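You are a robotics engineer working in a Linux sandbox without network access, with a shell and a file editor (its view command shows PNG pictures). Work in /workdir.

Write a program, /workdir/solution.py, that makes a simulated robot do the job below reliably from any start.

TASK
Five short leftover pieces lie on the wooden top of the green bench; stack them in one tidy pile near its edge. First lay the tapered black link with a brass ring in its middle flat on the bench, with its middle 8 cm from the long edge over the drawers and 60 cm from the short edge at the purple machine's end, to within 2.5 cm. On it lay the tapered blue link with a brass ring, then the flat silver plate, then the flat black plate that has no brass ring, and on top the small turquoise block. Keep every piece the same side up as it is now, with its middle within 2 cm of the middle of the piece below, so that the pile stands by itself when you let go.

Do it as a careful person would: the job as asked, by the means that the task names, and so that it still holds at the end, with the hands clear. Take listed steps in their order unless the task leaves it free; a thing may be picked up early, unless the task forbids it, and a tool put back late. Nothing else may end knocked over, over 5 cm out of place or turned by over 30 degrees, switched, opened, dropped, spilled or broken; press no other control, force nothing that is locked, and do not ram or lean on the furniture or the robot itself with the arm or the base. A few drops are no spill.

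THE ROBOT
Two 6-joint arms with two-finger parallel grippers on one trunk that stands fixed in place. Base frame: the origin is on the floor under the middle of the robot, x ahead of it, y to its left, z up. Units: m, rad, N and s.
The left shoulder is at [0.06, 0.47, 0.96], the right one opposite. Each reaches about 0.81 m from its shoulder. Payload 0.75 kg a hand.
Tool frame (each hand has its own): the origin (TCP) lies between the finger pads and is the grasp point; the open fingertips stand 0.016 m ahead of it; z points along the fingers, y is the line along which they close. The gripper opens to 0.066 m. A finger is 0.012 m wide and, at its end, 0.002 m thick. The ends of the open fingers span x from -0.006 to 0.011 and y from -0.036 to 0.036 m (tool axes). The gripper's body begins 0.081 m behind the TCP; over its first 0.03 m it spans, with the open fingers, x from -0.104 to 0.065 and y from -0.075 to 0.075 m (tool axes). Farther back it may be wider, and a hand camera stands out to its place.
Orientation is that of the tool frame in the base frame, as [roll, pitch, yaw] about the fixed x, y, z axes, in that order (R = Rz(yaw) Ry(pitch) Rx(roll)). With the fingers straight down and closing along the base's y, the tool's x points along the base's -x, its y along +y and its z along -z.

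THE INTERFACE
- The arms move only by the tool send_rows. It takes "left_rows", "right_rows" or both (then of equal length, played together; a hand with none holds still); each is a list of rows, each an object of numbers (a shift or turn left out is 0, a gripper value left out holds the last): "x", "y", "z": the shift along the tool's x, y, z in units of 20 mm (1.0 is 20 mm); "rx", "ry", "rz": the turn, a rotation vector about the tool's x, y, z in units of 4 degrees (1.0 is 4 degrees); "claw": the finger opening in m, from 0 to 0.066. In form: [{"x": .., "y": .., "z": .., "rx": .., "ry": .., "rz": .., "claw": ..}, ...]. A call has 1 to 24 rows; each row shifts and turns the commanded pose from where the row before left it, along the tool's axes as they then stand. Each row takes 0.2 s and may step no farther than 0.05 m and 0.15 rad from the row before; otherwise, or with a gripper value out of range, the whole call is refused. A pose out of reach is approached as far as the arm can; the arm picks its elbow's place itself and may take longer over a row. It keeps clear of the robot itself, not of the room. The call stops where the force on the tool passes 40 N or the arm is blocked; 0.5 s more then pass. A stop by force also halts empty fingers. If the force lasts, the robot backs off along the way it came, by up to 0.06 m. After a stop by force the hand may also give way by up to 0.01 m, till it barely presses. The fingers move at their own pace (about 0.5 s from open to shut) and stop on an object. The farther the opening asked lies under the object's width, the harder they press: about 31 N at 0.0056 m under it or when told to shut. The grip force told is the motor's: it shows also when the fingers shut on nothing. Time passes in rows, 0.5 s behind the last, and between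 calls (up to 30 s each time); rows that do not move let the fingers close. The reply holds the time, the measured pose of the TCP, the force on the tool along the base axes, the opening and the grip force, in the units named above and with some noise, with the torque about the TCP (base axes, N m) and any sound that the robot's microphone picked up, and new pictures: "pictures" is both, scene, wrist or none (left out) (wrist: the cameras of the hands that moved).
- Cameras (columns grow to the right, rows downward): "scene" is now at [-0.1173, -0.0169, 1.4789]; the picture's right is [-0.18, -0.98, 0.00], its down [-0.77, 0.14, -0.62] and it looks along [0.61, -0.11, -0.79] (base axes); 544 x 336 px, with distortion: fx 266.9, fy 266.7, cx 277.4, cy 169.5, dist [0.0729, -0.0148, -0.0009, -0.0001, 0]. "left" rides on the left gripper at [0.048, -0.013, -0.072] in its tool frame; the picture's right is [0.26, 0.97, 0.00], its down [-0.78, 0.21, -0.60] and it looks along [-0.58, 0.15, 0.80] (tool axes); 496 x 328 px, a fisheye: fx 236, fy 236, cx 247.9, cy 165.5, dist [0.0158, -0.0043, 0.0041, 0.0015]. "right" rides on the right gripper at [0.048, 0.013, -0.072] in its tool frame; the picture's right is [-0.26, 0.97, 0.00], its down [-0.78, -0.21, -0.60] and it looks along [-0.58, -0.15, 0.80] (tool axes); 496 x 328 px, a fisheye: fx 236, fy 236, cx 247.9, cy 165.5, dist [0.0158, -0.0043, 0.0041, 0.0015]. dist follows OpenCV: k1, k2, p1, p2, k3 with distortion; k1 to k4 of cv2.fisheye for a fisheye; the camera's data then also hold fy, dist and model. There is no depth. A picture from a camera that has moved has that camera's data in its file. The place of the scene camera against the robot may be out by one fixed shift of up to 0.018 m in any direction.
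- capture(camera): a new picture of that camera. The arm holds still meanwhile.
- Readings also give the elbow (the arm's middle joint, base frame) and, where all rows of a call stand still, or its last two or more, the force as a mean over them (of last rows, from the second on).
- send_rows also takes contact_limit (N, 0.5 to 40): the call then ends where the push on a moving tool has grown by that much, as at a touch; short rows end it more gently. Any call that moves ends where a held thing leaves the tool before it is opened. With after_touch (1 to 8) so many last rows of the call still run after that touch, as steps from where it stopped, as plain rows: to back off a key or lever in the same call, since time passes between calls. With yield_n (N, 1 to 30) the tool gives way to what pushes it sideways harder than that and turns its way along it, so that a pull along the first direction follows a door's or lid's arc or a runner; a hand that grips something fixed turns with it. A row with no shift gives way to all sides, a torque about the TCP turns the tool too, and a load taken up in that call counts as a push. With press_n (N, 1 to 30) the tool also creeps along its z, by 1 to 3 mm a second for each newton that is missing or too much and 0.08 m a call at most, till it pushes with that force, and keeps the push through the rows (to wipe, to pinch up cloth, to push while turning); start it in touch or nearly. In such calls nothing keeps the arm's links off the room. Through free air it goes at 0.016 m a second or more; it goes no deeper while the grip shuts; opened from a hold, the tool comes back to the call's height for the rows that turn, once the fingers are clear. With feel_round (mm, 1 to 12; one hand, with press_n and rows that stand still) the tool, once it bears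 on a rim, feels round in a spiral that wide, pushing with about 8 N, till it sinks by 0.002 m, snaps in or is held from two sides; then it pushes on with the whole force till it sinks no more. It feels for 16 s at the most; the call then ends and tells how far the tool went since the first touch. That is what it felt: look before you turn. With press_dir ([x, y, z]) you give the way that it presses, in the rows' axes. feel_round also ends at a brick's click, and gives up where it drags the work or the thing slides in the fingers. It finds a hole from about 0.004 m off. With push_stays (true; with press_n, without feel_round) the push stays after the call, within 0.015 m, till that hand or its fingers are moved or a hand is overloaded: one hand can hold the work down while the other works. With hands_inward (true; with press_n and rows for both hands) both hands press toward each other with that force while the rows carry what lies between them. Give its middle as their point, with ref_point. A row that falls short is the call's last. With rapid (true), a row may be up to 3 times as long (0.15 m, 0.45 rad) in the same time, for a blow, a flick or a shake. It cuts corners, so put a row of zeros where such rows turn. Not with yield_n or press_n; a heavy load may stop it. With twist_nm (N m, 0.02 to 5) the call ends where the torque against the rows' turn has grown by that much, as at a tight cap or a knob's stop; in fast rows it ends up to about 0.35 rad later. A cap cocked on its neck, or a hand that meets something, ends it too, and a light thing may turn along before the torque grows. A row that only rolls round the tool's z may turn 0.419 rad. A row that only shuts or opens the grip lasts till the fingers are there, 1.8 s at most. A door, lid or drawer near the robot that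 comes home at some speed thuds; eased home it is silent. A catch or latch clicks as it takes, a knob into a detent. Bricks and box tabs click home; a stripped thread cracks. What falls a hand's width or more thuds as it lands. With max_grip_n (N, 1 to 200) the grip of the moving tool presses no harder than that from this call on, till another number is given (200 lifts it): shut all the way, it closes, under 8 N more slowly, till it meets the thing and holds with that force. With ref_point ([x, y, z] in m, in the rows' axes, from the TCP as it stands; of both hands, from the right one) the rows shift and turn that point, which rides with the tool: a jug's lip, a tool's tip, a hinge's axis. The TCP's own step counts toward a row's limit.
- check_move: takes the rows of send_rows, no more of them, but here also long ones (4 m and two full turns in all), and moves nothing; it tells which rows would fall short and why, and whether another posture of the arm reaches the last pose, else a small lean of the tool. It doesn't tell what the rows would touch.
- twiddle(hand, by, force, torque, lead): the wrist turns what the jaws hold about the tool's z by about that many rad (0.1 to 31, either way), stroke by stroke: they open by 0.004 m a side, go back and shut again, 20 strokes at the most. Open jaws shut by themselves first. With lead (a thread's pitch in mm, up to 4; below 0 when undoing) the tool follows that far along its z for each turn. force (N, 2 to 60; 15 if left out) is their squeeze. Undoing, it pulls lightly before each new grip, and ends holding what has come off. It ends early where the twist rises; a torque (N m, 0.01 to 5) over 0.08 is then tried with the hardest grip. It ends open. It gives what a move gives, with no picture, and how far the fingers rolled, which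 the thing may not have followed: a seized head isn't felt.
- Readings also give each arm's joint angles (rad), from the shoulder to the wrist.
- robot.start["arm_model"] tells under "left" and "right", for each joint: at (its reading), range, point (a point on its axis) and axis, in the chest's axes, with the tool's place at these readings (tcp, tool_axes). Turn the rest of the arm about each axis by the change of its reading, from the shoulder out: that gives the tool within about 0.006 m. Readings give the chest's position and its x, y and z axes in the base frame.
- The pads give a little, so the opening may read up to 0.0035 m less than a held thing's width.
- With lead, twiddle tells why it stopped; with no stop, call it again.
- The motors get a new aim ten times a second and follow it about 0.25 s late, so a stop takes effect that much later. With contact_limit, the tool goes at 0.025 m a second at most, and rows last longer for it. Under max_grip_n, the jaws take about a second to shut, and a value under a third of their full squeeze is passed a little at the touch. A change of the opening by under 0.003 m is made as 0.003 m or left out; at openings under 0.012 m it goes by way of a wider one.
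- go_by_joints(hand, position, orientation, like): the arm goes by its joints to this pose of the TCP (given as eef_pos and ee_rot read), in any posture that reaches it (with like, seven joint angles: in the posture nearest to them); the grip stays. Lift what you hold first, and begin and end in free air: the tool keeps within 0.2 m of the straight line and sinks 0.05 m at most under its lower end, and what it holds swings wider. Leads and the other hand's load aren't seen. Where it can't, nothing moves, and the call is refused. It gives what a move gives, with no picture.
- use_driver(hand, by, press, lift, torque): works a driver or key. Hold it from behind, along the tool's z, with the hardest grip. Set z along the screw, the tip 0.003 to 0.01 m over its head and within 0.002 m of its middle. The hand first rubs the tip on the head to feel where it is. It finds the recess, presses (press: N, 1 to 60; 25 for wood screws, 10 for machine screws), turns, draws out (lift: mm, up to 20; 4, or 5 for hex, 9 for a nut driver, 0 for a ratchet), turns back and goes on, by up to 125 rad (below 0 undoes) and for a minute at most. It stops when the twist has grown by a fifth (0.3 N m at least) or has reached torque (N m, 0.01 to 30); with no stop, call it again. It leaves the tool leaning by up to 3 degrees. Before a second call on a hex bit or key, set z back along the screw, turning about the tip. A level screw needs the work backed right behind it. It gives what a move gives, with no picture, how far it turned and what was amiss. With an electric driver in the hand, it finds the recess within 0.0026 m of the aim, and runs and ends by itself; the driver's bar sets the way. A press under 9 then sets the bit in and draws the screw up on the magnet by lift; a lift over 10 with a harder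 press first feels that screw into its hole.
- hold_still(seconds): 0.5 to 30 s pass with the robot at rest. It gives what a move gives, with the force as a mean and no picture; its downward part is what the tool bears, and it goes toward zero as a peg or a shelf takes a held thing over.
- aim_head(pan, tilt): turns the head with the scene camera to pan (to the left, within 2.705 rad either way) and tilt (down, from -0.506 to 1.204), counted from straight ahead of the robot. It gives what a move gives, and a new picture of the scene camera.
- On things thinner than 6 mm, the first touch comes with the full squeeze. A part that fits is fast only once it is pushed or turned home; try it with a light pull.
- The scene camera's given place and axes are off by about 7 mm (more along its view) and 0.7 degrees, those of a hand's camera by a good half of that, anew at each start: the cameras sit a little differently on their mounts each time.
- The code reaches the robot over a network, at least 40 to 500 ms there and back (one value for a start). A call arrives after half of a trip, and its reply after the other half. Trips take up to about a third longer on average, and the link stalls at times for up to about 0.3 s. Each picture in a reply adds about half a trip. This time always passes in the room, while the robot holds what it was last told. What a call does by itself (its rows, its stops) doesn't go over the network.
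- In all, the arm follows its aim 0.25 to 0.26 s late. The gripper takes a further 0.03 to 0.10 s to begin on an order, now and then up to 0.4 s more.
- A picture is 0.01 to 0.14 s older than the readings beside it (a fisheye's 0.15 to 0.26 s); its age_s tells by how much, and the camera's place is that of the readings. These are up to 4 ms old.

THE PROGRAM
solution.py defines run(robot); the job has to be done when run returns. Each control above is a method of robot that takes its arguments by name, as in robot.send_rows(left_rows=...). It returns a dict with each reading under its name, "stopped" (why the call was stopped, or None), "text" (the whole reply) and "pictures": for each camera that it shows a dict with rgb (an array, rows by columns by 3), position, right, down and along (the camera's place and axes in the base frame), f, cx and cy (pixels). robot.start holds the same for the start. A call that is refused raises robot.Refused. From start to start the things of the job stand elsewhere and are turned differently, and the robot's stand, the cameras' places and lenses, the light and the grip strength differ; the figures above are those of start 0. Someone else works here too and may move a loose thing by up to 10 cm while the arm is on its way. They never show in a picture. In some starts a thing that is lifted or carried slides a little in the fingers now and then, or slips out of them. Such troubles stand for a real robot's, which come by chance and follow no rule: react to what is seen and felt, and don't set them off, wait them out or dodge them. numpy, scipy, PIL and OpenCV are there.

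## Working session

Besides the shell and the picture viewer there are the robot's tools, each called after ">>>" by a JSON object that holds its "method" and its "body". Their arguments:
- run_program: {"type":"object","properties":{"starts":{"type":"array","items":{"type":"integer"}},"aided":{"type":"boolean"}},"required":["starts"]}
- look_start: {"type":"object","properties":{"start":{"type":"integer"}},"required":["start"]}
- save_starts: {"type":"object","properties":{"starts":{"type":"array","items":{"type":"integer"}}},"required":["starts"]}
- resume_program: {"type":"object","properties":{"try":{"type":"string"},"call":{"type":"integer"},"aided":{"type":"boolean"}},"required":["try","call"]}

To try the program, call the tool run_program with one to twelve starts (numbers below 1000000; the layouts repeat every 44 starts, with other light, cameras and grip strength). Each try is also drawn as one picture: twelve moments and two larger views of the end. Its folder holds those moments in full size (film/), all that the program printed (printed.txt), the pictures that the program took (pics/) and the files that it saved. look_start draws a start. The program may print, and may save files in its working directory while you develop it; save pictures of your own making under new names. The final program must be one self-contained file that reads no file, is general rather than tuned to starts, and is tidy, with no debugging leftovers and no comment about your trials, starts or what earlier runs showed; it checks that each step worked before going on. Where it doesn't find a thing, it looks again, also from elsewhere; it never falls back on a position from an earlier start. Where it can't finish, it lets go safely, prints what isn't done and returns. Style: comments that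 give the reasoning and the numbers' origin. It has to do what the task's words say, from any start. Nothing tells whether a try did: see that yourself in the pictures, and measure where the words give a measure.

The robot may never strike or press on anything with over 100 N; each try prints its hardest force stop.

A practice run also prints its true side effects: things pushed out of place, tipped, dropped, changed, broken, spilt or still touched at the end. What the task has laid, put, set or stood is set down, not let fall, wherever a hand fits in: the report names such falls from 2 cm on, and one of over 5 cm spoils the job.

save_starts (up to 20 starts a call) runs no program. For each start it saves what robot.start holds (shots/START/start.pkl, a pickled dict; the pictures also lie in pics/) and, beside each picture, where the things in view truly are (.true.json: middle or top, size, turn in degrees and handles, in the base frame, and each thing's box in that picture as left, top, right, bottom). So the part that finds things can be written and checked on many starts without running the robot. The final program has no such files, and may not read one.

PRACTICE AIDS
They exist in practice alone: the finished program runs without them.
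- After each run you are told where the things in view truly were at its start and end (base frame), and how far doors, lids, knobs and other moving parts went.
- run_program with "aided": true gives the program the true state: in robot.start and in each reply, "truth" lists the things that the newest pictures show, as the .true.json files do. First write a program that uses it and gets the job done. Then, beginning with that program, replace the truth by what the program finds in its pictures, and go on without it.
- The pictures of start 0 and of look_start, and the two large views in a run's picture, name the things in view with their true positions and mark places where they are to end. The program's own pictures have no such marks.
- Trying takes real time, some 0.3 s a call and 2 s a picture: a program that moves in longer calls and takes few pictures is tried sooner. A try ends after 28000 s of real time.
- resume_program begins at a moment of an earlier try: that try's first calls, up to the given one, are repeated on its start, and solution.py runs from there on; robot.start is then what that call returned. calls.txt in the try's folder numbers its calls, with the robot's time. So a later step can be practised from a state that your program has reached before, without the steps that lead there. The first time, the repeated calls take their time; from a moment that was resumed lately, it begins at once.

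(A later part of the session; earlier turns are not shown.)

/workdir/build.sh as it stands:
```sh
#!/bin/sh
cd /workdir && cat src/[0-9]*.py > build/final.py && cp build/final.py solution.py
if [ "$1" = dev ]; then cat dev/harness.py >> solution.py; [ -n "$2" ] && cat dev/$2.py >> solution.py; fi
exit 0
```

```bash
cd /workdir && cp -r src dev/src_021 && ls dev && cat dev/harness.py && cat dev/t_one.py dev/snap.py && tail -30 runs/021_start34/calls.txt
```

```text
a1.py
a10.py
a11.py
a12.py
a13.py
a2.py
a3.py
a4.py
a5.py
a6.py
a7.py
a7.txt
a8.py
a9.py
a_drift.py
a_lag.py
a_lag2.py
boxes.txt
brief.sh
calls.py
dbg.py
drops.py
ed.py
exp2.py
exp3.py
exp4.py
explib.py
geo.py
geo0.py
gt.pkl
harness.py
like.py
look.py
old
sends.py
show.py
snap.py
src_013
src_016
src_017
src_018
src_019
src_021
t_a.py
t_alias.py
t_alias2.py
t_b.py
t_c.py
t_cmp.py
t_d.py
t_diff.py
t_e.py
t_f.py
t_fall.py
t_foot.py
t_g.py
t_h.py
t_map.py
t_one.py
t_over.py
t_pile.py
t_plan.py
t_search.py
t_seq.py
t_track.py
t_transit.py
t_vis.py
t_want.py
t_want2.py
truth.py
unused.py
vis0.py
zoom.py


# ================================================================ practice harness (not part of the final program)
import pickle as _pickle, time as _time, traceback as _tb
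_LINES, _CALLS, _T = [], [], {'pieces': {}, 'frame': None, 'job': None, 'call': 0}
_KIND = {'black link': 'rocker link', 'blue link': 'rocker link', 'silver plate': 'brake adapter',
         'black plate': 'brake adapter', 'turquoise block': 'hose block'}
def _f(a, k=1e3, d=1): return '[' + ' '.join('%.*f' % (d, x * k) for x in np.ravel(a)) + ']'
def _log(*a): _LINES.append('%3d %s' % (len(_CALLS), ' '.join(map(str, a))))
def _truth(r):
    _T['now'] = []
    for t in r.get('truth') or []:
        if t['name'] == 'wheel bench': _T['frame'] = np.array([t['centre'][0] - .344, t['centre'][1] - .8, .9])
    for t in r.get('truth') or []:
        if t['name'] in _KIND.values(): _T['now'].append(t)
def _err(name, solid, pose):
    c = [t for t in _T.get('now', []) if t['name'] == _KIND[name]]
    if not c or _T['frame'] is None: return ''
    mid = pose((0, 0, solid.size[2] / 2))
    t = min(c, key=lambda t: np.linalg.norm(np.array(t['centre']) - _T['frame'] - mid))
    d = mid - (np.array(t['centre']) - _T['frame'])
    if np.linalg.norm(d) > .12: return ''
    dy = wrap(pose.yaw + np.pi * (solid is LINK_TURNED) - t['yaw'] * DEG, 2 * np.pi if solid in TURNED else np.pi)
    return ' err%s %.1f%s' % (_f(d), dy / DEG, ' TILT%s' % t['tilt'] if t.get('tilt') else '')
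_SENDS, _SNAPS = [], []
class _Robot:
    def __init__(s, robot): s._r, s.start, s.Refused = robot, robot.start, robot.Refused; _truth(robot.start)
    def __getattr__(s, name):
        def call(**k):
            try: r = getattr(s._r, name)(**k)
            except s.Refused as e:
                _CALLS.append(name); _log('REFUSED', name, e); raise
            _CALLS.append(name)
            if r.get('pictures'): _truth(r)
            if r.get('stopped'): _log('STOPPED', r['stopped'][:400])
            extra = [l for l in r['text'].split('\n') if l.strip() and not l.startswith(('t:', 'left_', 'right_', 'chest', 'head'))]
            if extra and extra[0][:40] not in _T.setdefault('texts', set()) or r.get('sound'):
                _T['texts'].add(extra[0][:40]); _log('TEXT', ' / '.join(extra)[:200], r.get('sound'))
            return r
        return call
def _wrap(cls, name, after=None, before=None):
    f = getattr(cls, name)
    def g(*a, **k):
        if before: before(*a, **k)
        try: r = f(*a, **k)
        except Setback as e:
            if not getattr(e, 'logged', 0): _log('SETBACK in', name, e); e.logged = 1
            raise
        if after: after(r, *a, **k)
        return r
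    setattr(cls, name, staticmethod(g) if isinstance(cls.__dict__[name], staticmethod) else g)
def _short(p): return p.name[:3] + p.name.split()[1][0]
def _pieces(w, seen=None):
    return ' | '.join('%s%s %.0f%s%s' % (_short(p), _f(p.pose.p, d=0), p.pose.yaw / DEG, '^' * bool(p.under), _err(p.name, p.solid, p.pose))
                      for p in w.lying() if seen is None or p in seen)
def _snap(w, view, camera, arm):
    _SNAPS.append(dict(call=len(_CALLS), told=view.told.p, state=camera.state, cov=camera.cov, truth=_T.get('now'), frame=_T['frame'],
        guess=(w.guess.p, w.guess.R), arm=arm and dict(side=arm.side, joints=arm.joints, mount=(arm.mount.p, arm.mount.R), stand=(arm.stand.p, arm.stand.R), opening=arm.opening,
            load=arm.load and (_T['piece'].name, arm.load.solid is LINK_TURNED, arm.load.pose.p, arm.load.pose.R)),
        clutter=[s.corners for s, _ in w.clutter],
        pieces=[p.body and (p.pose.p, p.pose.R, p.body.cov, p.solid is LINK_TURNED, p.under and p.under.name) for p in w.pieces]))
def _arm_of(camera): return next((a for a in _T['job'].arms if a.camera is camera), None)
def _track_before(w, view, camera, only=None):
    arm = _arm_of(camera); _snap(w, view, camera, arm); _T['strains'] = []; _T['scores'] = []
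    if only: _SNAPS[-1]['only'] = only.name; _log('RETRY', only.name)
    if arm: _T['h0'] = arm.hand()
def _load(arm):
    L = arm.hand() @ arm.load.pose
    return ' LOAD%s tilt%s%s' % (_f(L.p), _f(L.R[2, :2], 1 / DEG), _err(_T['piece'].name, arm.load.solid, L))
def _track_after(r, w, view, camera, only=None):
    arm = _arm_of(camera)
    if not arm:
        _log('head strain' + 's' * int(_T['strains'][-1] > 15), _f(_T['strains'][-1:], 1, 0), 'sc', '[' + ' '.join(_T['scores']) + ']', 'su', _f(_T['support'], 100, 0), [_short(p) for p in w.uncovered() if p not in r])
        return
    h = arm.hand(); s = 'look %s hand%s moved%s%s strain%s' % (arm.side[0], _f(h.p, d=0), _f(h.minus(_T['h0'])[:3]), _f(h.minus(_T['h0'])[3:], 1 / DEG), _f(_T['strains'][-1:], 1, 0))
    _log(s, 'sc' + '[' + ' '.join(_T['scores']) + ']', 'su' + _f(_T['support'], 100, 0), _load(arm) if arm.load else '', '::', _pieces(w, r))
_wrap(Job, '__init__', lambda r, job, robot: _T.update(job=job))
_wrap(EdgeFit, '__init__', lambda r, fit, *a: (_T.setdefault('strains', []).append(fit.camera_strain), _T.update(support=list(fit.support.values()))))
_match = match
def match(*a, **k):
    r = _match(*a, **k); _T.setdefault('scores', []).append('%.0f/%.0f' % (r.contrast * 100, r.shown * 100)); return r
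_wrap(World, 'track', _track_after, _track_before)
_wrap(Job, 'gauge_load', lambda r, arm, view: _log('  load su', _f(_T['support'], 100, 0), 'state', _f(arm.load.state[:3]), _f(arm.load.state[3:], 1 / DEG), 'open %.1f' % (arm.opening * 1e3), _load(arm)))
_wrap(World, 'survey', lambda r, w, *a: _log('SURVEY', _pieces(w), ('MISSING %s' % [p.name for p in w.missing()]) * bool(w.missing()), 'clutter', len(w.clutter)))
_wrap(World, 'search', lambda r, w, view, camera, piece, *a: r and piece.body and _log('STRAY' if w.upon(piece) or piece.under else 'FOUND', piece.name, _f(piece.pose.p), _f(r.pose.p)))
def _pick_before(job, pl, g, shift=None):
    _T['piece'] = pl.piece; h = pl.grip_pose(g)
    _log('PICK' if shift is None else 'SLIDE' + _f(shift), pl.piece.name, g.arm.side, 'lean %.0f skew %d aside %.0f' % (np.arcsin(h.R[2, 0]) / DEG, g.skew, np.linalg.norm(g.aside) * 1e3), 'q', _f(g.arm.joints_for(h), 1, 2))
_wrap(Job, 'pick', None, _pick_before)
_wrap(Job, 'slide', None, _pick_before)
_wrap(Job, 'put', None, lambda job, pl, g: _log('PUT skew', g.skew))
_wrap(Job, 'carry', lambda r, job, pl, g, place: _log('  carried to', _f(place.p, d=0), '%.0f' % (place.yaw / DEG)))
_wrap(Arm, 'settle', lambda r, arm, hand, *a: _log('  settle n%d first' % len(_T['misses']), _T['misses'][0], 'miss', _f(arm.hand().minus(hand)[:3]), 'lag', _f(arm.extra_lag[:, 1:3], d=0)), lambda *a: _T.update(misses=[]))
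_wrap(Arm, 'line', lambda r, arm, hand, *a, **k: _T.setdefault('misses', []).append(_f(arm.hand().minus(hand)[:3], d=0)))
_wrap(Arm, 'touch_down', lambda r, arm, hand: _log('  touch miss', _f(arm.hand().minus(hand)[:3]), 'F', arm.reply[arm.side + '_contact_force']))
_wrap(Arm, 'grip', lambda r, arm, o: _log('  grip %.0f -> %.1f' % (o * 1e3, arm.opening * 1e3), 'hand', _f(arm.hand().p)))
_wrap(Arm, 'calibrate', lambda r, arm: _log('mount', arm.side, _f(arm.mount.p - _T['m0'].p)), lambda arm: _T.update(m0=arm.mount))
_wrap(Arm, '_send', lambda r, arm, commands, *a, **k: _SENDS[-1].update(after=arm.joints, F=arm.reply[arm.side + '_contact_force']),
      lambda arm, commands, *a, **k: _SENDS.append(dict(call=len(_CALLS), side=arm.side, before=arm.joints, command=arm.command, path=np.array(commands), load=bool(arm.load), z=arm.hand().p[2])))
_run = run
def run(robot):
    t0 = _time.process_time()
    try: _run(_Robot(robot))
    except Exception: _log(_tb.format_exc()); raise
    finally:
        _log('cpu %.0f' % (_time.process_time() - t0))
        open('log.txt', 'w').write('\n'.join(_LINES) + '\n')
        _pickle.dump((_SENDS, _SNAPS), open('log.pkl', 'wb'))
def _fallen_before(w, view, camera, piece):
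    _snap(w, view, camera, _arm_of(camera)); _SNAPS[-1]['fallen'] = piece.name; _T['scores'] = []
_wrap(World, 'find_fallen', lambda r, w, view, camera, piece: _log('FALLEN', piece.name, 'sure' * piece.sure, 'sc', ' '.join(_T['scores']), 'tilt', _f(piece.pose.R[2, :2], 1 / DEG), _pieces(w, [piece])), _fallen_before)
from snap import *
f=EdgeFit.__init__
def g(self,view,camera,bodies,reaches,starts=(),*a,**k):
    f(self,view,camera,bodies,reaches,starts,*a,**k); st=dict(starts)
    if 'v' in sys.argv or len(reaches)!=5 or reaches[0]!=5 or 1:
        print('   fit',reaches[0],len(reaches),'merit %.0f strain %.0f'%(self.merit,self.camera_strain),'cam',self.pose(camera).minus(camera.pose)*[1e3,1e3,1e3,57,57,57],
          ' | '.join('%s%s>%s %.0f'%('T'*(b.solid is LINK_TURNED),st[b][[0,1,5]]*[1e3,1e3,57],self.state[self.slots[b]][[0,1,5]]*[1e3,1e3,57],self.support[b]*100) if b in st else 'bench %.0f'%(self.support[b]*100) for b in bodies))
EdgeFit.__init__=g
s0=World._sight
def s1(w,view,camera,piece,guesses,*a,**k): print(' ',piece.name,['%.2f/%.2f'%g[1:] for g in guesses]); return s0(w,view,camera,piece,guesses,*a,**k)
World._sight=s1
ims=[]
for a in sys.argv[1:]:
    run,c=a.split(':'); s=[s for s in snaps(run) if s['call']==int(c)][0]; w,v,cam,arm=restore(s); print(a)
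    seen=w.track(v,cam); print([p.name for p in seen])
    th=[(p.solid,p.pose) for p in w.lying()]
    ims.append(cv2.resize(drawfit(v,cam.pose,[(p.solid,p.pose) for p in w.uncovered()]+[(BENCH,Pose())],1.5,FIXTURES+th),(744,492)))
while len(ims)%2: ims.append(ims[0]*0)
cv2.imwrite('pics/a.png',np.vstack([np.hstack(ims[i:i+2]) for i in range(0,len(ims),2)])[...,::-1])
import pickle,glob,json; from dbg import *
np.set_printoptions(precision=1,suppress=True,linewidth=200)
class Fake: start=pickle.load(open('/workdir/shots/0/start.pkl','rb'))
_P={}
def picture(run,told):
    if run not in _P: _P[run]=[(f,json.load(open(f))) for f in sorted(glob.glob(f'/workdir/runs/{run}/pics/*.json')) if 'true' not in f]
    return _P[run]
def snaps(run):
    S=pickle.load(open(f'/workdir/runs/{run}/log.pkl','rb'))[1]; P=picture(run,None); i=0; last=None
    for s in S:
        if not (last and last['call']==s['call'] and np.allclose(last['told'],s['told'],atol=1e-7)):
            ks=[k for k in list(range(i+1,len(P)))+list(range(i,-1,-1)) if np.abs(np.array(P[k][1]['position'])-s['told']).max()<1e-6]
            i=ks[0]
        s['file'],s['json']=P[i]; last=s
    return S
def restore(s):
    j=dict(s['json']); j['rgb']=cv2.imread(s['file'][:-4]+'png')[...,::-1].copy(); v=View(j)
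    w=World(None); w.guess=Pose(*s['guess']); w.told=v.told; names={p.name:p for p in w.pieces}
    for p,r in zip(w.pieces,s['pieces']):
        if r:
            p.solid=LINK_TURNED if r[3] else p.solid; p.body=Body(p.solid,Pose(r[0],r[1])); p.body.cov=r[2]; p.under=names.get(r[4]); p.sure=True
    w.clutter=[(Solid(c*1e3,8),Pose()) for c in s.get('clutter',[])]
    arm=None; cam=w.head
    if s['arm']:
        a=s['arm']; arm=Arm(Fake,a['side']); arm.joints=a['joints']; arm.mount=Pose(*a['mount']); arm.stand=Pose(*a['stand']); arm.opening=a['opening']; cam=arm.camera
        v.cover(fingers(arm.opening),arm.mount)
        if a['load']:
            n,t,p,R=a['load']; arm.load=Body(LINK_TURNED if t else names[n].solid,Pose(p,R)); arm.name=n; v.cover([(arm.load.solid,arm.load.pose)],arm.mount)
    cam.state,cam.cov=s['state'],s['cov']
    return w,v,cam,arm
KIND={'black link':'rocker link','blue link':'rocker link','silver plate':'brake adapter','black plate':'brake adapter','turquoise block':'hose block'}
def err(s,name,solid,pose):
    c=[np.array(t['centre'])-s['frame'] for t in s['truth'] or [] if t['name']==KIND[name]]
    if not c: return None
    mid=pose((0,0,solid.size[2]/2)); d=min((mid-t for t in c),key=np.linalg.norm)
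    return d*1e3 if np.linalg.norm(d)<.1 else None
if __name__=='__main__':
    ims=[]
    for a in sys.argv[1:]:
        run,c=a.split(':'); s=[s for s in snaps(run) if s['call']==int(c)][0]; w,v,cam,arm=restore(s); p0=cam.pose
        seen=w.track(v,cam); print(a,[p.name for p in seen],cam.pose.minus(p0)*[1e3,1e3,1e3,57,57,57])
        th=[(p.solid,p.pose) for p in w.lying()]
        ims.append(drawfit(v,cam.pose,[(p.solid,p.pose) for p in seen]+[(BENCH,Pose())],1.6,FIXTURES+th))
    while len(ims)%2: ims.append(ims[0]*0)
    cv2.imwrite('pics/a.png',np.vstack([np.hstack(ims[i:i+2]) for i in range(0,len(ims),2)])[...,::-1])
211 442.5 s send_rows
212 447.9 s send_rows
213 453.3 s send_rows
214 455.7 s send_rows
215 456.4 s go_by_joints
216 457.5 s aim_head
217 461.6 s send_rows
218 467.0 s send_rows
219 469.5 s send_rows
220 474.9 s send_rows
221 475.9 s send_rows
222 477.1 s send_rows
223 478.1 s send_rows
224 481.0 s send_rows
225 481.9 s send_rows
226 483.6 s send_rows
227 484.4 s send_rows
228 485.2 s send_rows
229 486.6 s send_rows
230 487.4 s send_rows
231 488.2 s send_rows
232 491.1 s send_rows
233 493.7 s send_rows
234 494.7 s send_rows
235 496.5 s send_rows
236 501.2 s send_rows
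237 506.6 s send_rows
238 509.0 s send_rows
239 509.8 s go_by_joints
240 510.9 s aim_head
```

View /workdir/runs/021_start34/film.png

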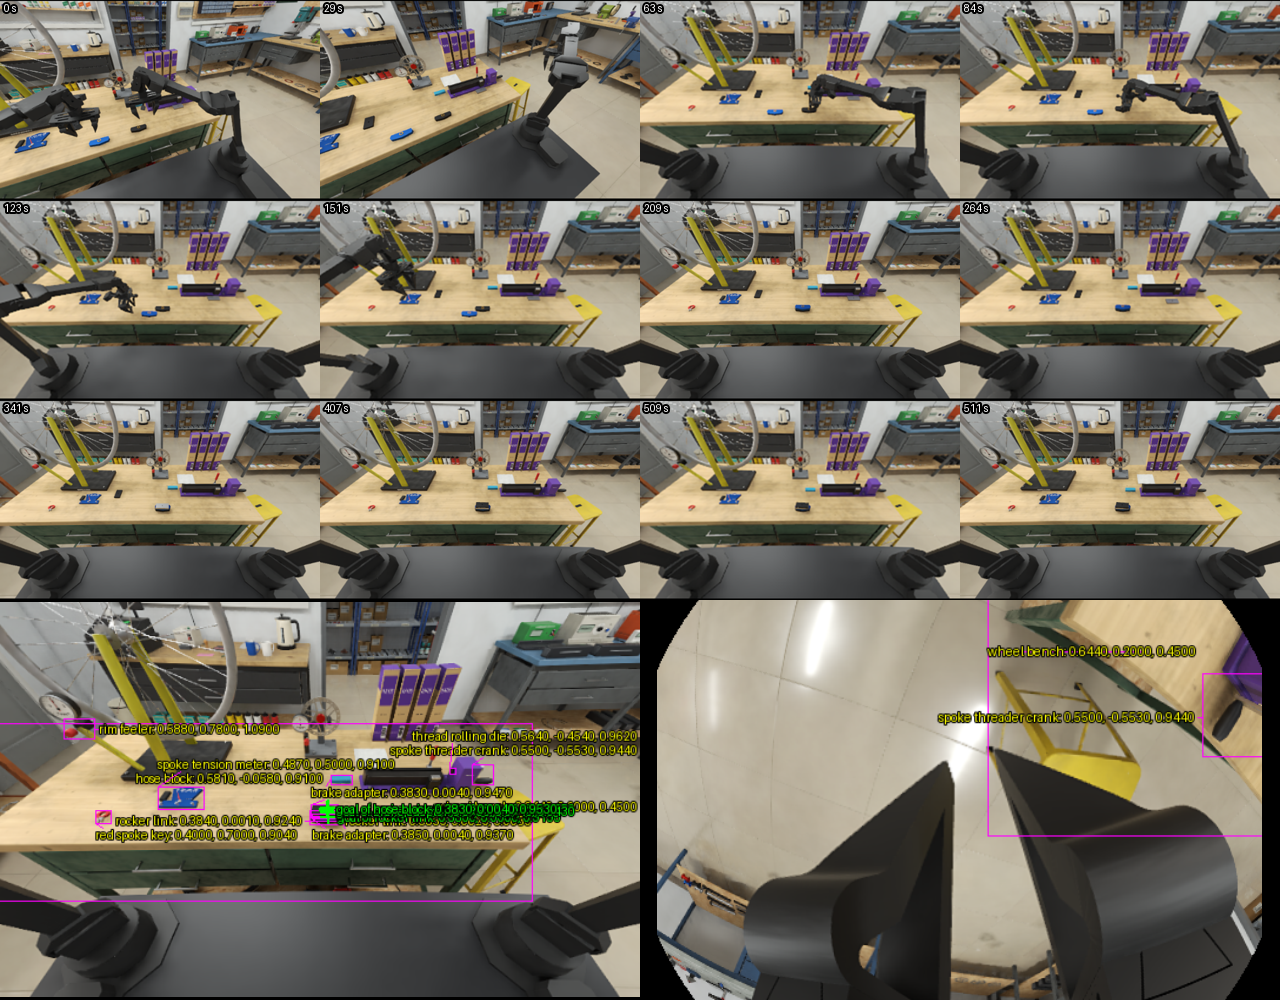

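View /workdir/runs/021_start39/film.png

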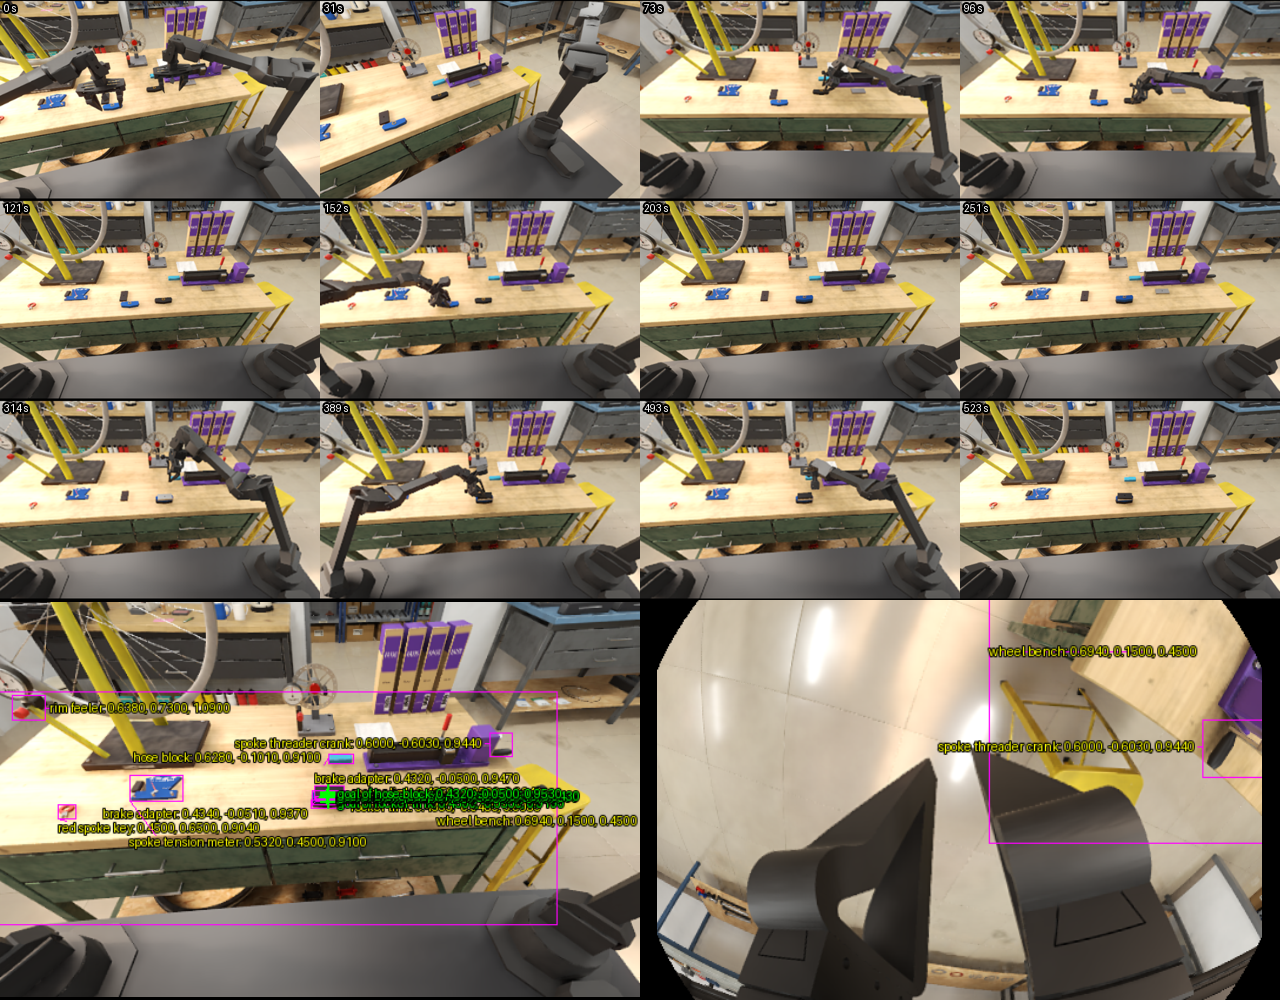

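```bash
cd /workdir && cat dev/t_plan.py; echo ------; cat dev/t_map.py; echo -----; cat dev/dbg.py; echo ----; cat dev/ed.py; echo ---; cat dev/brief.sh; nproc; free -g
```

```text
import pickle,time; from dbg import *; from truth import layout
np.set_printoptions(precision=2,suppress=True,linewidth=170)
class Fake:
    def __init__(s,n): s.start=pickle.load(open(f'/workdir/shots/{n}/start.pkl','rb'))
def setup(n):
    L=layout(n); job=Job(Fake(n))
    for a in job.arms: a.stand=Pose((-L['front'],-L['end'],-.9)); a.joints=a.parked
    for p in job.world.pieces: p.lay(flat((L[p.name][0]-L['front'],L[p.name][1]-L['end'],0),L[p.name][2])); p.sure=True
    return job,L
def desc(g,pose):
    R=(pose@g.hold).R; q=g.arm.joints_for(pose@g.hold)
    return "%s l%d s%d a%d e%.2f"%(g.arm.side[0],round(np.arcsin(R[2,0])/DEG),g.skew,round(np.linalg.norm(g.aside)*1e3),q[2])
def simulate(job,out,gaps=None):
    def move(piece,goal):
        t=time.time(); pl=Planner(job.world,job.arms,piece,goal); g=pl.choose()
        if goal and not pl.ends: out.append('NOROOM'); return False
        if not g or pl.cramped(g):
            s=pl.slide()
            if s:
                out.append('SLIDE %s r%.0f %s %s'%(piece.name,pl.room()*1e3,g and round(pl.crowding(g,piece.pose,True),1),(s[1][:2]*1e3).round())); piece.lay(piece.pose.shifted(s[1])); piece.sure=True; return True
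        if not g: out.append(f'{piece.name}:NONE({time.time()-t:.0f}s)'); return False
        c,place=pl.onward(g,piece.pose); d=desc(g,piece.pose)
        tag='' if goal and place.apart(goal)<1e-3 else ' STOP(%.2f,%.2f)'%tuple(place.p[:2])
        out.append(f'{piece.name[:3]}{piece.name.split()[1][0]} {d}{tag} k{pl.crowding(g,piece.pose,True):.0f}/{pl.crowding(g,place):.0f}'.replace(' s0','').replace(' a0','').replace(' k0/0','')+(f' {time.time()-t:.0f}s' if time.time()-t>10 else ''))
        if gaps is not None: gaps(job,pl,g,place)
        piece.body=None; piece.lay(place,job.world.support_at(place.p)); piece.sure=True; return True
    job.move=move
    try:
        for _ in range(12):
            if not job.step(): return True
    except Setback as e: out.append('FAIL '+str(e))
if __name__=='__main__':
  for n in map(int,sys.argv[1:]):
    job,L=setup(n); out=[]; simulate(job,out)
    print(n,'f%.2f e%.2f'%(L['front'],L['end']),' | '.join(out),flush=True)
------
from t_plan import *
def draw(n):
    job,L=setup(n); im=np.full((330,620,3),255,np.uint8)
    P=lambda p:np.c_[(1.24-p[...,1].ravel())*500,(0.45-p[...,0].ravel())*500].astype(np.int32)
    cv2.polylines(im,[cv2.convexHull(P(BENCH.corners))],True,(0,0,0))
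    for s,p in FIXTURES: cv2.polylines(im,[cv2.convexHull(P(p(s.corners)))],True,(150,0,150))
    for pc,c in zip(job.world.pieces,[(0,0,0),(255,0,0),(150,150,150),(60,60,60),(200,200,0)]): cv2.fillConvexPoly(im,cv2.convexHull(P(pc.pose(pc.solid.corners))),c)
    cv2.polylines(im,[cv2.convexHull(P(GOAL(LINK.corners)))],True,(0,160,0))
    for a in job.arms:
        s=a.stand(a.shoulder); c=tuple(P(s)[0].tolist()); cv2.circle(im,c,4,(0,0,255),-1); cv2.circle(im,c,int(500*np.sqrt((a.upper+a.fore)**2-(a.wrist-.05)**2)),(0,0,255),1)
    cv2.putText(im,str(n),(5,20),0,.7,(0,0,0),2); return im
ns=list(map(int,sys.argv[1:])); ims=[draw(n) for n in ns]
cv2.imwrite('pics/a.png',np.vstack([np.hstack(ims[i:i+3]) for i in range(0,len(ims),3)]))
a=setup(0)[0].arms[0]; print(a.upper,a.fore,a.wrist)
-----
import sys; sys.path.insert(0,'/workdir/build'); import final as S; from final import *
def drawfit(view,cam,things,z=2,screens=()):
    im=cv2.resize(np.clip(view.rgb,0,255).astype(np.uint8),None,fx=z,fy=z,interpolation=cv2.INTER_CUBIC)
    fr=cv2.resize(view.free,None,fx=z,fy=z,interpolation=cv2.INTER_NEAREST)
    for c in cv2.findContours(fr,cv2.RETR_LIST,cv2.CHAIN_APPROX_NONE)[0]: cv2.polylines(im,[c],True,(255,0,255),1)
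    for solid,pose in things:
        for u in contour(view,cam,solid,pose,screens)[1]: cv2.circle(im,tuple(((u+.5)*z-.5).round().astype(int)),1,(0,255,0),-1)
    return im
----
def sub(f,a,b):
    f='/workdir/src/'+f if '/' not in f else f
    s=open(f).read(); assert s.count(a)==1,(f,s.count(a),a); open(f,'w').write(s.replace(a,b))
def cut(f,a,z,b):
    """replace from the start of a up to the start of z"""
    f='/workdir/src/'+f if '/' not in f else f
    s=open(f).read(); assert s.count(a)==1,(f,s.count(a),a); i=s.index(a); j=s.index(z,i+1) if z else len(s); open(f,'w').write(s[:i]+b+s[j:])
---
#!/bin/sh
# usage: brief.sh RUN [N lines]
grep "PICK\|INJECTED\|FALLEN\|SLIDE\|SETBACK\|STRAY\|MISSING\|STOPPED\|TEXT\|REFUSED\|Traceback\|Error\|head strains" /workdir/runs/$1/log.txt | cut -c1-${3:-130} | head -${2:-30}
2
               total        used        free      shared  buff/cache   available
Mem:               3           0           3           0           0           3
Swap:              0           0           0
```

View /workdir/runs/021_start41/film.png

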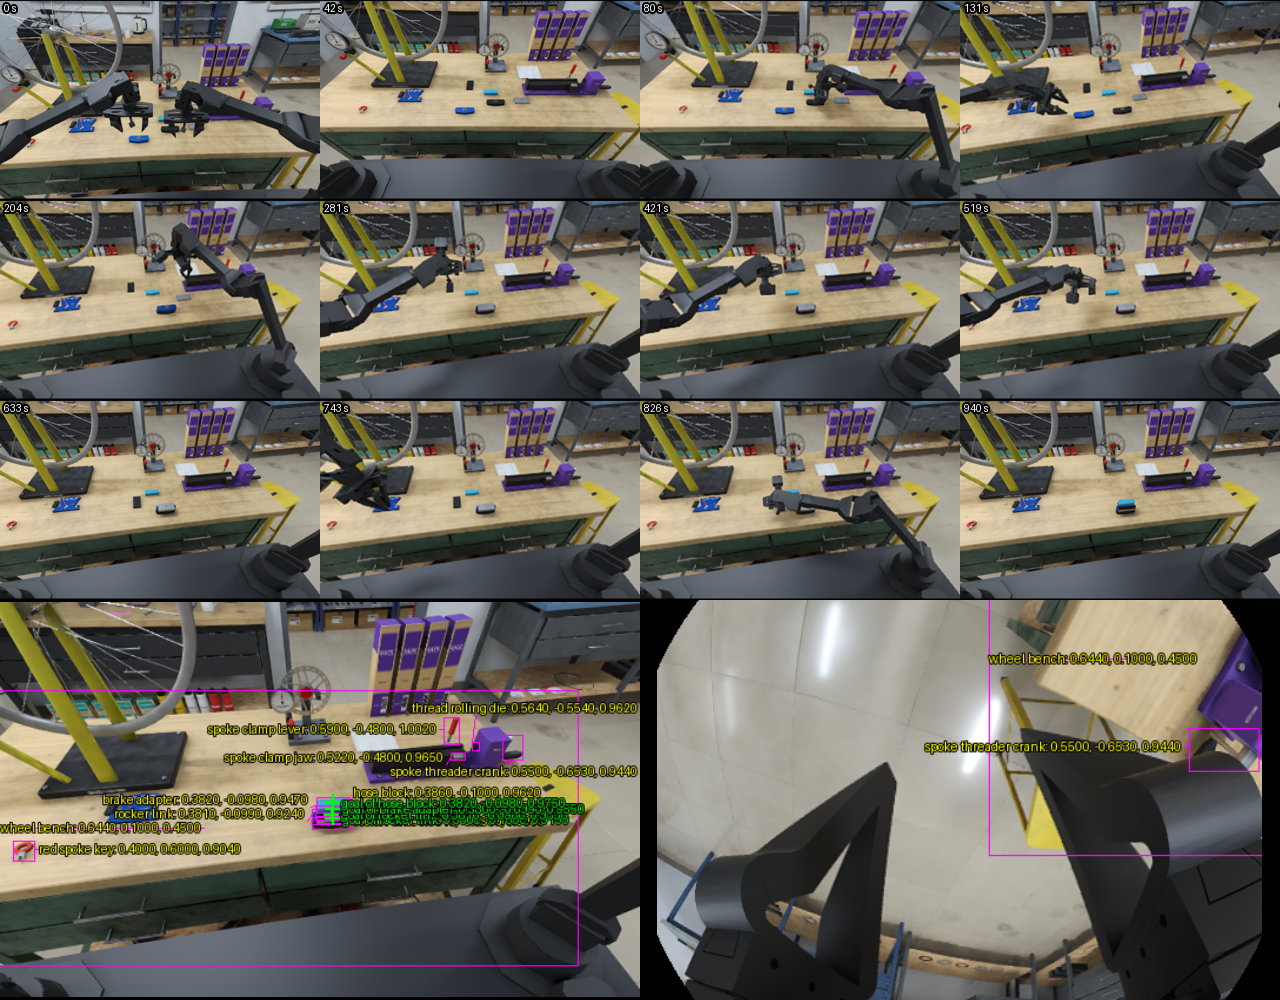

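```bash
cd /workdir && cat dev/truth.py && ./build.sh dev && ls shots | tr '\n' ' '
```

```text
import json,pickle,numpy as np
def layout(s):
    th={}
    for c in ['scene','left','right']:
        for t in json.load(open(f'/workdir/shots/{s}/pics/000_{c}.true.json'))['things']:
            th[(t['name'],tuple(t['centre']))]=t
    return label(th.values())
def label(things):
    things=list(things)
    b=[t for t in things if t['name']=='wheel bench'][0]
    out={'front':b['centre'][0]-0.344,'end':b['centre'][1]-0.8}
    links=sorted([t for t in things if t['name']=='rocker link'],key=lambda t:t['centre'][1])
    for k,t in zip(('black link','blue link'),links): out[k]=(*t['centre'][:2],np.radians(t['yaw']))
    for t in things:
        if t['name']=='brake adapter': out['silver plate' if abs(t['yaw']-90)<20 else 'black plate']=(*t['centre'][:2],np.radians(t['yaw']))
        if t['name']=='hose block': out['turquoise block']=(*t['centre'][:2],np.radians(t['yaw']))
    return out
0 1 10 11 12 13 14 15 16 17 18 19 2 3 4 5 6 7 8 9 
```

>>> {"method": "save_starts", "body": {"starts": [20,21,22,23,24,25,26,27,28,29,30,31,32,33,34,35,36,37,38,39]}}

```text
shots/20: start.pkl, pics/000_scene.true.json, pics/000_right.true.json, pics/000_left.true.json
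shots/21: start.pkl, pics/000_scene.true.json, pics/000_right.true.json, pics/000_left.true.json
shots/22: start.pkl, pics/000_scene.true.json, pics/000_right.true.json, pics/000_left.true.json
shots/23: start.pkl, pics/000_scene.true.json, pics/000_right.true.json, pics/000_left.true.json
shots/24: start.pkl, pics/000_scene.true.json, pics/000_right.true.json, pics/000_left.true.json
shots/25: start.pkl, pics/000_scene.true.json, pics/000_right.true.json, pics/000_left.true.json
shots/26: start.pkl, pics/000_scene.true.json, pics/000_right.true.json, pics/000_left.true.json
shots/27: start.pkl, pics/000_scene.true.json, pics/000_right.true.json, pics/000_left.true.json
shots/28: start.pkl, pics/000_scene.true.json, pics/000_right.true.json, pics/000_left.true.json
shots/29: start.pkl, pics/000_scene.true.json, pics/000_right.true.json, pics/000_left.true.json
shots/30: start.pkl, pics/000_scene.true.json, pics/000_right.true.json, pics/000_left.true.json
shots/31: start.pkl, pics/000_scene.true.json, pics/000_right.true.json, pics/000_left.true.json
shots/32: start.pkl, pics/000_scene.true.json, pics/000_right.true.json, pics/000_left.true.json
shots/33: start.pkl, pics/000_scene.true.json, pics/000_right.true.json, pics/000_left.true.json
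shots/34: start.pkl, pics/000_scene.true.json, pics/000_right.true.json, pics/000_left.true.json
shots/35: start.pkl, pics/000_scene.true.json, pics/000_right.true.json, pics/000_left.true.json
shots/36: start.pkl, pics/000_scene.true.json, pics/000_right.true.json, pics/000_left.true.json
shots/37: start.pkl, pics/000_scene.true.json, pics/000_right.true.json, pics/000_left.true.json
shots/38: start.pkl, pics/000_scene.true.json, pics/000_right.true.json, pics/000_left.true.json
shots/39: start.pkl, pics/000_scene.true.json, pics/000_right.true.json, pics/000_left.true.json
```

>>> {"method": "save_starts", "body": {"starts": [40,41,42,43]}}

```text
shots/40: start.pkl, pics/000_scene.true.json, pics/000_right.true.json, pics/000_left.true.json
shots/41: start.pkl, pics/000_scene.true.json, pics/000_right.true.json, pics/000_left.true.json
shots/42: start.pkl, pics/000_scene.true.json, pics/000_right.true.json, pics/000_left.true.json
shots/43: start.pkl, pics/000_scene.true.json, pics/000_right.true.json, pics/000_left.true.json
```

>>> {"method": "run_program", "body": {"starts": [41,33,35,36], "aided": true}}

```text
start 41: the program ran to its end; ended at 741 s after 372 calls; force stops 0; side effects: none; picture: runs/024_start41/film.png
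truly, at the start (base frame, m): rocker link middle [0.445, -0.065, 0.908], turned 90.0 degrees; wheel bench middle [0.644, 0.1, 0.45], turned -90.0 degrees; rocker link middle [0.387, 0.095, 0.908], turned 90.0 degrees; brake adapter middle [0.466, -0.208, 0.905], turned 90.0 degrees; brake adapter middle [0.594, 0.081, 0.905], turned -180.0 degrees; hose block middle [0.526, -0.041, 0.91], turned 90.0 degrees; spoke tension meter middle [0.506, 0.4, 0.91], turned -90.0 degrees
truly, at the end (base frame, m): rocker link middle [0.383, -0.097, 0.908], turned 89.0 degrees; wheel bench middle [0.644, 0.1, 0.45], turned -90.0 degrees; rocker link middle [0.384, -0.099, 0.924], turned 89.0 degrees; brake adapter middle [0.386, -0.101, 0.937], turned 89.0 degrees; brake adapter middle [0.389, -0.1, 0.947], turned -92.0 degrees; hose block middle [0.389, -0.099, 0.962], turned 89.0 degrees; red spoke key middle [0.4, 0.6, 0.904], turned -70.0 degrees; spoke threader crank middle [0.55, -0.653, 0.944], turned to 0.0 degrees (shut 0.0, open 360.0); spoke clamp jaw middle [0.522, -0.48, 0.965], slid to 0.0 (shut 0.0, open 0.034); thread rolling die middle [0.564, -0.554, 0.962], turned to 0.0 degrees (shut 0.0, open 360.0); spoke clamp lever middle [0.59, -0.48, 1.002], turned to 0.0 degrees (shut 0.0, open 60.0)
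truly, parts that move: rim feeler slides from 0 (shut) to 20 (open) mm: 0 at the start, 0 to 0 on the way, 0 at the end; spoke clamp jaw slides from 0 (shut) to 34 (open) mm: 0 at the start, 0 to 0 on the way, 0 at the end; spoke threader crank turns from 0 (shut) to 360 (open) degrees: 0 at the start, 0 to 0 on the way, 0 at the end; thread rolling die turns from 0 (shut) to 360 (open) degrees: 0 at the start, 0 to 0 on the way, 0 at the end; spoke clamp lever turns from 0 (shut) to 60 (open) degrees: 0 at the start, 0 to 0 on the way, 0 at the end; rotor feeler slides from 0 (shut) to 20 (open) mm: 0 at the start, 0 to 0 on the way, 0 at the end; rotor on the gauge turns from 0 (shut) to 360 (open) degrees: 0 at the start, 0 to 0 on the way, 0 at the end; wheel bench upper right drawer slides from 0 (shut) to 380 (open) mm: 0 at the start, 0 to 0 on the way, 0 at the end
Setback: the left hand is held up
Setback: the left hand is held up
Setback: the left hand is held up
The pile stands.

start 33: the program ran to its end; ended at 752 s after 320 calls; force stops 0; side effects: none; picture: runs/024_start33/film.png
truly, at the start (base frame, m): rocker link middle [0.484, 0.153, 0.908], turned 90.0 degrees; wheel bench middle [0.694, 0.3, 0.45], turned -90.0 degrees; rocker link middle [0.544, 0.302, 0.908], turned 90.0 degrees; brake adapter middle [0.453, -0.134, 0.905], turned 90.0 degrees; brake adapter middle [0.408, 0.427, 0.905], turned -180.0 degrees; hose block middle [0.63, 0.205, 0.91], turned 90.0 degrees; spoke threader crank middle [0.6, -0.453, 0.944], turned to 0.0 degrees (shut 0.0, open 360.0); spoke clamp jaw middle [0.572, -0.28, 0.965], slid to 0.0 (shut 0.0, open 0.034); spoke tension meter middle [0.45, 0.623, 0.91], turned -90.0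 degrees; spoke clamp lever middle [0.64, -0.28, 1.002], turned to 0.0 degrees (shut 0.0, open 60.0); gauge needle middle [0.772, 0.195, 1.07], turned to 135.0 degrees (shut 0.0, open 270.0); rotor feeler middle [0.764, 0.175, 0.995], slid to 0.0 (shut 0.0, open 0.02)
truly, at the end (base frame, m): rocker link middle [0.432, 0.1, 0.908], turned 91.0 degrees; wheel bench middle [0.694, 0.3, 0.45], turned -90.0 degrees; rocker link middle [0.434, 0.099, 0.924], turned 91.0 degrees; brake adapter middle [0.434, 0.102, 0.937], turned 91.0 degrees; brake adapter middle [0.435, 0.102, 0.947], turned -89.0 degrees; hose block middle [0.435, 0.102, 0.962], turned 91.0 degrees; spoke tension meter middle [0.45, 0.623, 0.91], turned -90.0 degrees; red spoke key middle [0.45, 0.8, 0.904], turned -70.0 degrees; rim feeler middle [0.638, 0.88, 1.09], slid to 0.0 (shut 0.0, open 0.02)
truly, parts that move: spoke threader crank turns from 0 (shut) to 360 (open) degrees: 0 at the start, 0 to 0 on the way, 0 at the end; spoke clamp jaw slides from 0 (shut) to 34 (open) mm: 0 at the start, 0 to 0 on the way, 0 at the end; spoke clamp lever turns from 0 (shut) to 60 (open) degrees: 0 at the start, 0 to 0 on the way, 0 at the end; gauge needle turns from 0 (shut) to 270 (open) degrees: 135 at the start, 135 to 135 on the way, 135 at the end; rotor feeler slides from 0 (shut) to 20 (open) mm: 0 at the start, 0 to 0 on the way, 0 at the end; rim feeler slides from 0 (shut) to 20 (open) mm: 0 at the start, 0 to 0 on the way, 0 at the end; rotor on the gauge turns from 0 (shut) to 360 (open) degrees: 0 at the start, 0 to 0 on the way, 0 at the end; wheel bench upper right drawer slides from 0 (shut) to 380 (open) mm: 0 at the start, 0 to 0 on the way, 0 at the end
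Setback: the blue link isn't where it was
Setback: the silver plate isn't where it was
Setback: the silver plate isn't where it was
Setback: the silver plate isn't where it was
Setback: the silver plate isn't where it was
The pile stands.

start 35: the program ran to its end; ended at 518 s after 246 calls; force stops 2, the hardest at 40 N; side effects: none; picture: runs/024_start35/film.png
truly, at the start (base frame, m): rocker link middle [0.503, -0.023, 0.908], turned 90.0 degrees; wheel bench middle [0.644, 0.25, 0.45], turned -90.0 degrees; rocker link middle [0.473, 0.149, 0.908], turned 90.0 degrees; brake adapter middle [0.341, -0.056, 0.905], turned 90.0 degrees; brake adapter middle [0.39, 0.439, 0.905], turned -180.0 degrees; hose block middle [0.592, 0.129, 0.91], turned 90.0 degrees; spoke clamp jaw middle [0.522, -0.33, 0.965], slid to 0.0 (shut 0.0, open 0.034); spoke clamp lever middle [0.59, -0.33, 1.002], turned to 0.0 degrees (shut 0.0, open 60.0); rotor feeler middle [0.714, 0.125, 0.995], slid to 0.0 (shut 0.0, open 0.02)
truly, at the end (base frame, m): rocker link middle [0.383, 0.053, 0.908], turned 89.0 degrees; wheel bench middle [0.644, 0.25, 0.45], turned -90.0 degrees; rocker link middle [0.384, 0.051, 0.924], turned 89.0 degrees; brake adapter middle [0.384, 0.049, 0.937], turned 89.0 degrees; brake adapter middle [0.384, 0.048, 0.947], turned -91.0 degrees; hose block middle [0.384, 0.049, 0.962], turned 89.0 degrees; spoke tension meter middle [0.4, 0.642, 0.91], turned -90.0 degrees; red spoke key middle [0.4, 0.75, 0.904], turned -70.0 degrees; rim feeler middle [0.588, 0.83, 1.09], slid to 0.0 (shut 0.0, open 0.02); spoke threader crank middle [0.55, -0.503, 0.944], turned to 0.0 degrees (shut 0.0, open 360.0)
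truly, parts that move: spoke clamp jaw slides from 0 (shut) to 34 (open) mm: 0 at the start, 0 to 0 on the way, 0 at the end; spoke clamp lever turns from 0 (shut) to 60 (open) degrees: 0 at the start, 0 to 0 on the way, 0 at the end; rotor feeler slides from 0 (shut) to 20 (open) mm: 0 at the start, 0 to 0 on the way, 0 at the end; spoke threader crank turns from 0 (shut) to 360 (open) degrees: 0 at the start, 0 to 0 on the way, 0 at the end; rim feeler slides from 0 (shut) to 20 (open) mm: 0 at the start, 0 to 0 on the way, 0 at the end; rotor on the gauge turns from 0 (shut) to 360 (open) degrees: 0 at the start, 0 to 0 on the way, 0 at the end; wheel bench upper right drawer slides from 0 (shut) to 380 (open) mm: 0 at the start, 0 to 0 on the way, 0 at the end; thread rolling die turns from 0 (shut) to 360 (open) degrees: 0 at the start, 0 to 0 on the way, 0 at the end
Setback: the black link is out of this grip's reach
The pile stands.

start 36: the program ran to its end; ended at 424 s after 220 calls; force stops 1, the hardest at 40 N; side effects: none; picture: runs/024_start36/film.png
truly, at the start (base frame, m): rocker link middle [0.379, -0.032, 0.908], turned 90.0 degrees; wheel bench middle [0.644, 0.3, 0.45], turned -90.0 degrees; rocker link middle [0.505, 0.095, 0.908], turned 90.0 degrees; brake adapter middle [0.465, -0.151, 0.905], turned 90.0 degrees; brake adapter middle [0.517, 0.237, 0.905], turned -180.0 degrees; hose block middle [0.602, 0.046, 0.91], turned 90.0 degrees; spoke clamp jaw middle [0.522, -0.28, 0.965], slid to 0.0 (shut 0.0, open 0.034); spoke clamp lever middle [0.59, -0.28, 1.002], turned to 0.0 degrees (shut 0.0, open 60.0); thread rolling die middle [0.565, -0.354, 0.962], turned to 0.0 degrees (shut 0.0, open 360.0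); rotor feeler middle [0.714, 0.175, 0.995], slid to 0.0 (shut 0.0, open 0.02); gauge needle middle [0.722, 0.195, 1.07], turned to 135.0 degrees (shut 0.0, open 270.0); wheel bench upper right drawer middle [0.541, -0.064, 0.714], slid to 0.0 (shut 0.0, open 0.38)
truly, at the end (base frame, m): rocker link middle [0.382, 0.098, 0.908], turned 90.0 degrees; wheel bench middle [0.644, 0.3, 0.45], turned -90.0 degrees; rocker link middle [0.383, 0.094, 0.924], turned 90.0 degrees; brake adapter middle [0.385, 0.092, 0.937], turned 90.0 degrees; brake adapter middle [0.385, 0.091, 0.947], turned -90.0 degrees; hose block middle [0.385, 0.091, 0.962], turned 90.0 degrees; red spoke key middle [0.4, 0.8, 0.904], turned -70.0 degrees; spoke tension meter middle [0.466, 0.6, 0.91], turned -90.0 degrees; rim feeler middle [0.588, 0.88, 1.09], slid to 0.0 (shut 0.0, open 0.02); spoke threader crank middle [0.55, -0.453, 0.944], turned to 0.0 degrees (shut 0.0, open 360.0)
truly, parts that move: spoke clamp jaw slides from 0 (shut) to 34 (open) mm: 0 at the start, 0 to 0 on the way, 0 at the end; spoke clamp lever turns from 0 (shut) to 60 (open) degrees: 0 at the start, 0 to 0 on the way, 0 at the end; thread rolling die turns from 0 (shut) to 360 (open) degrees: 0 at the start, 0 to 0 on the way, 0 at the end; rotor feeler slides from 0 (shut) to 20 (open) mm: 0 at the start, 0 to 0 on the way, 0 at the end; gauge needle turns from 0 (shut) to 270 (open) degrees: 135 at the start, 135 to 135 on the way, 135 at the end; wheel bench upper right drawer slides from 0 (shut) to 380 (open) mm: 0 at the start, 0 to 0 on the way, 0 at the end; rim feeler slides from 0 (shut) to 20 (open) mm: 0 at the start, 0 to 0 on the way, 0 at the end; spoke threader crank turns from 0 (shut)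 to 360 (open) degrees: 0 at the start, 0 to 0 on the way, 0 at the end
The pile stands.
```

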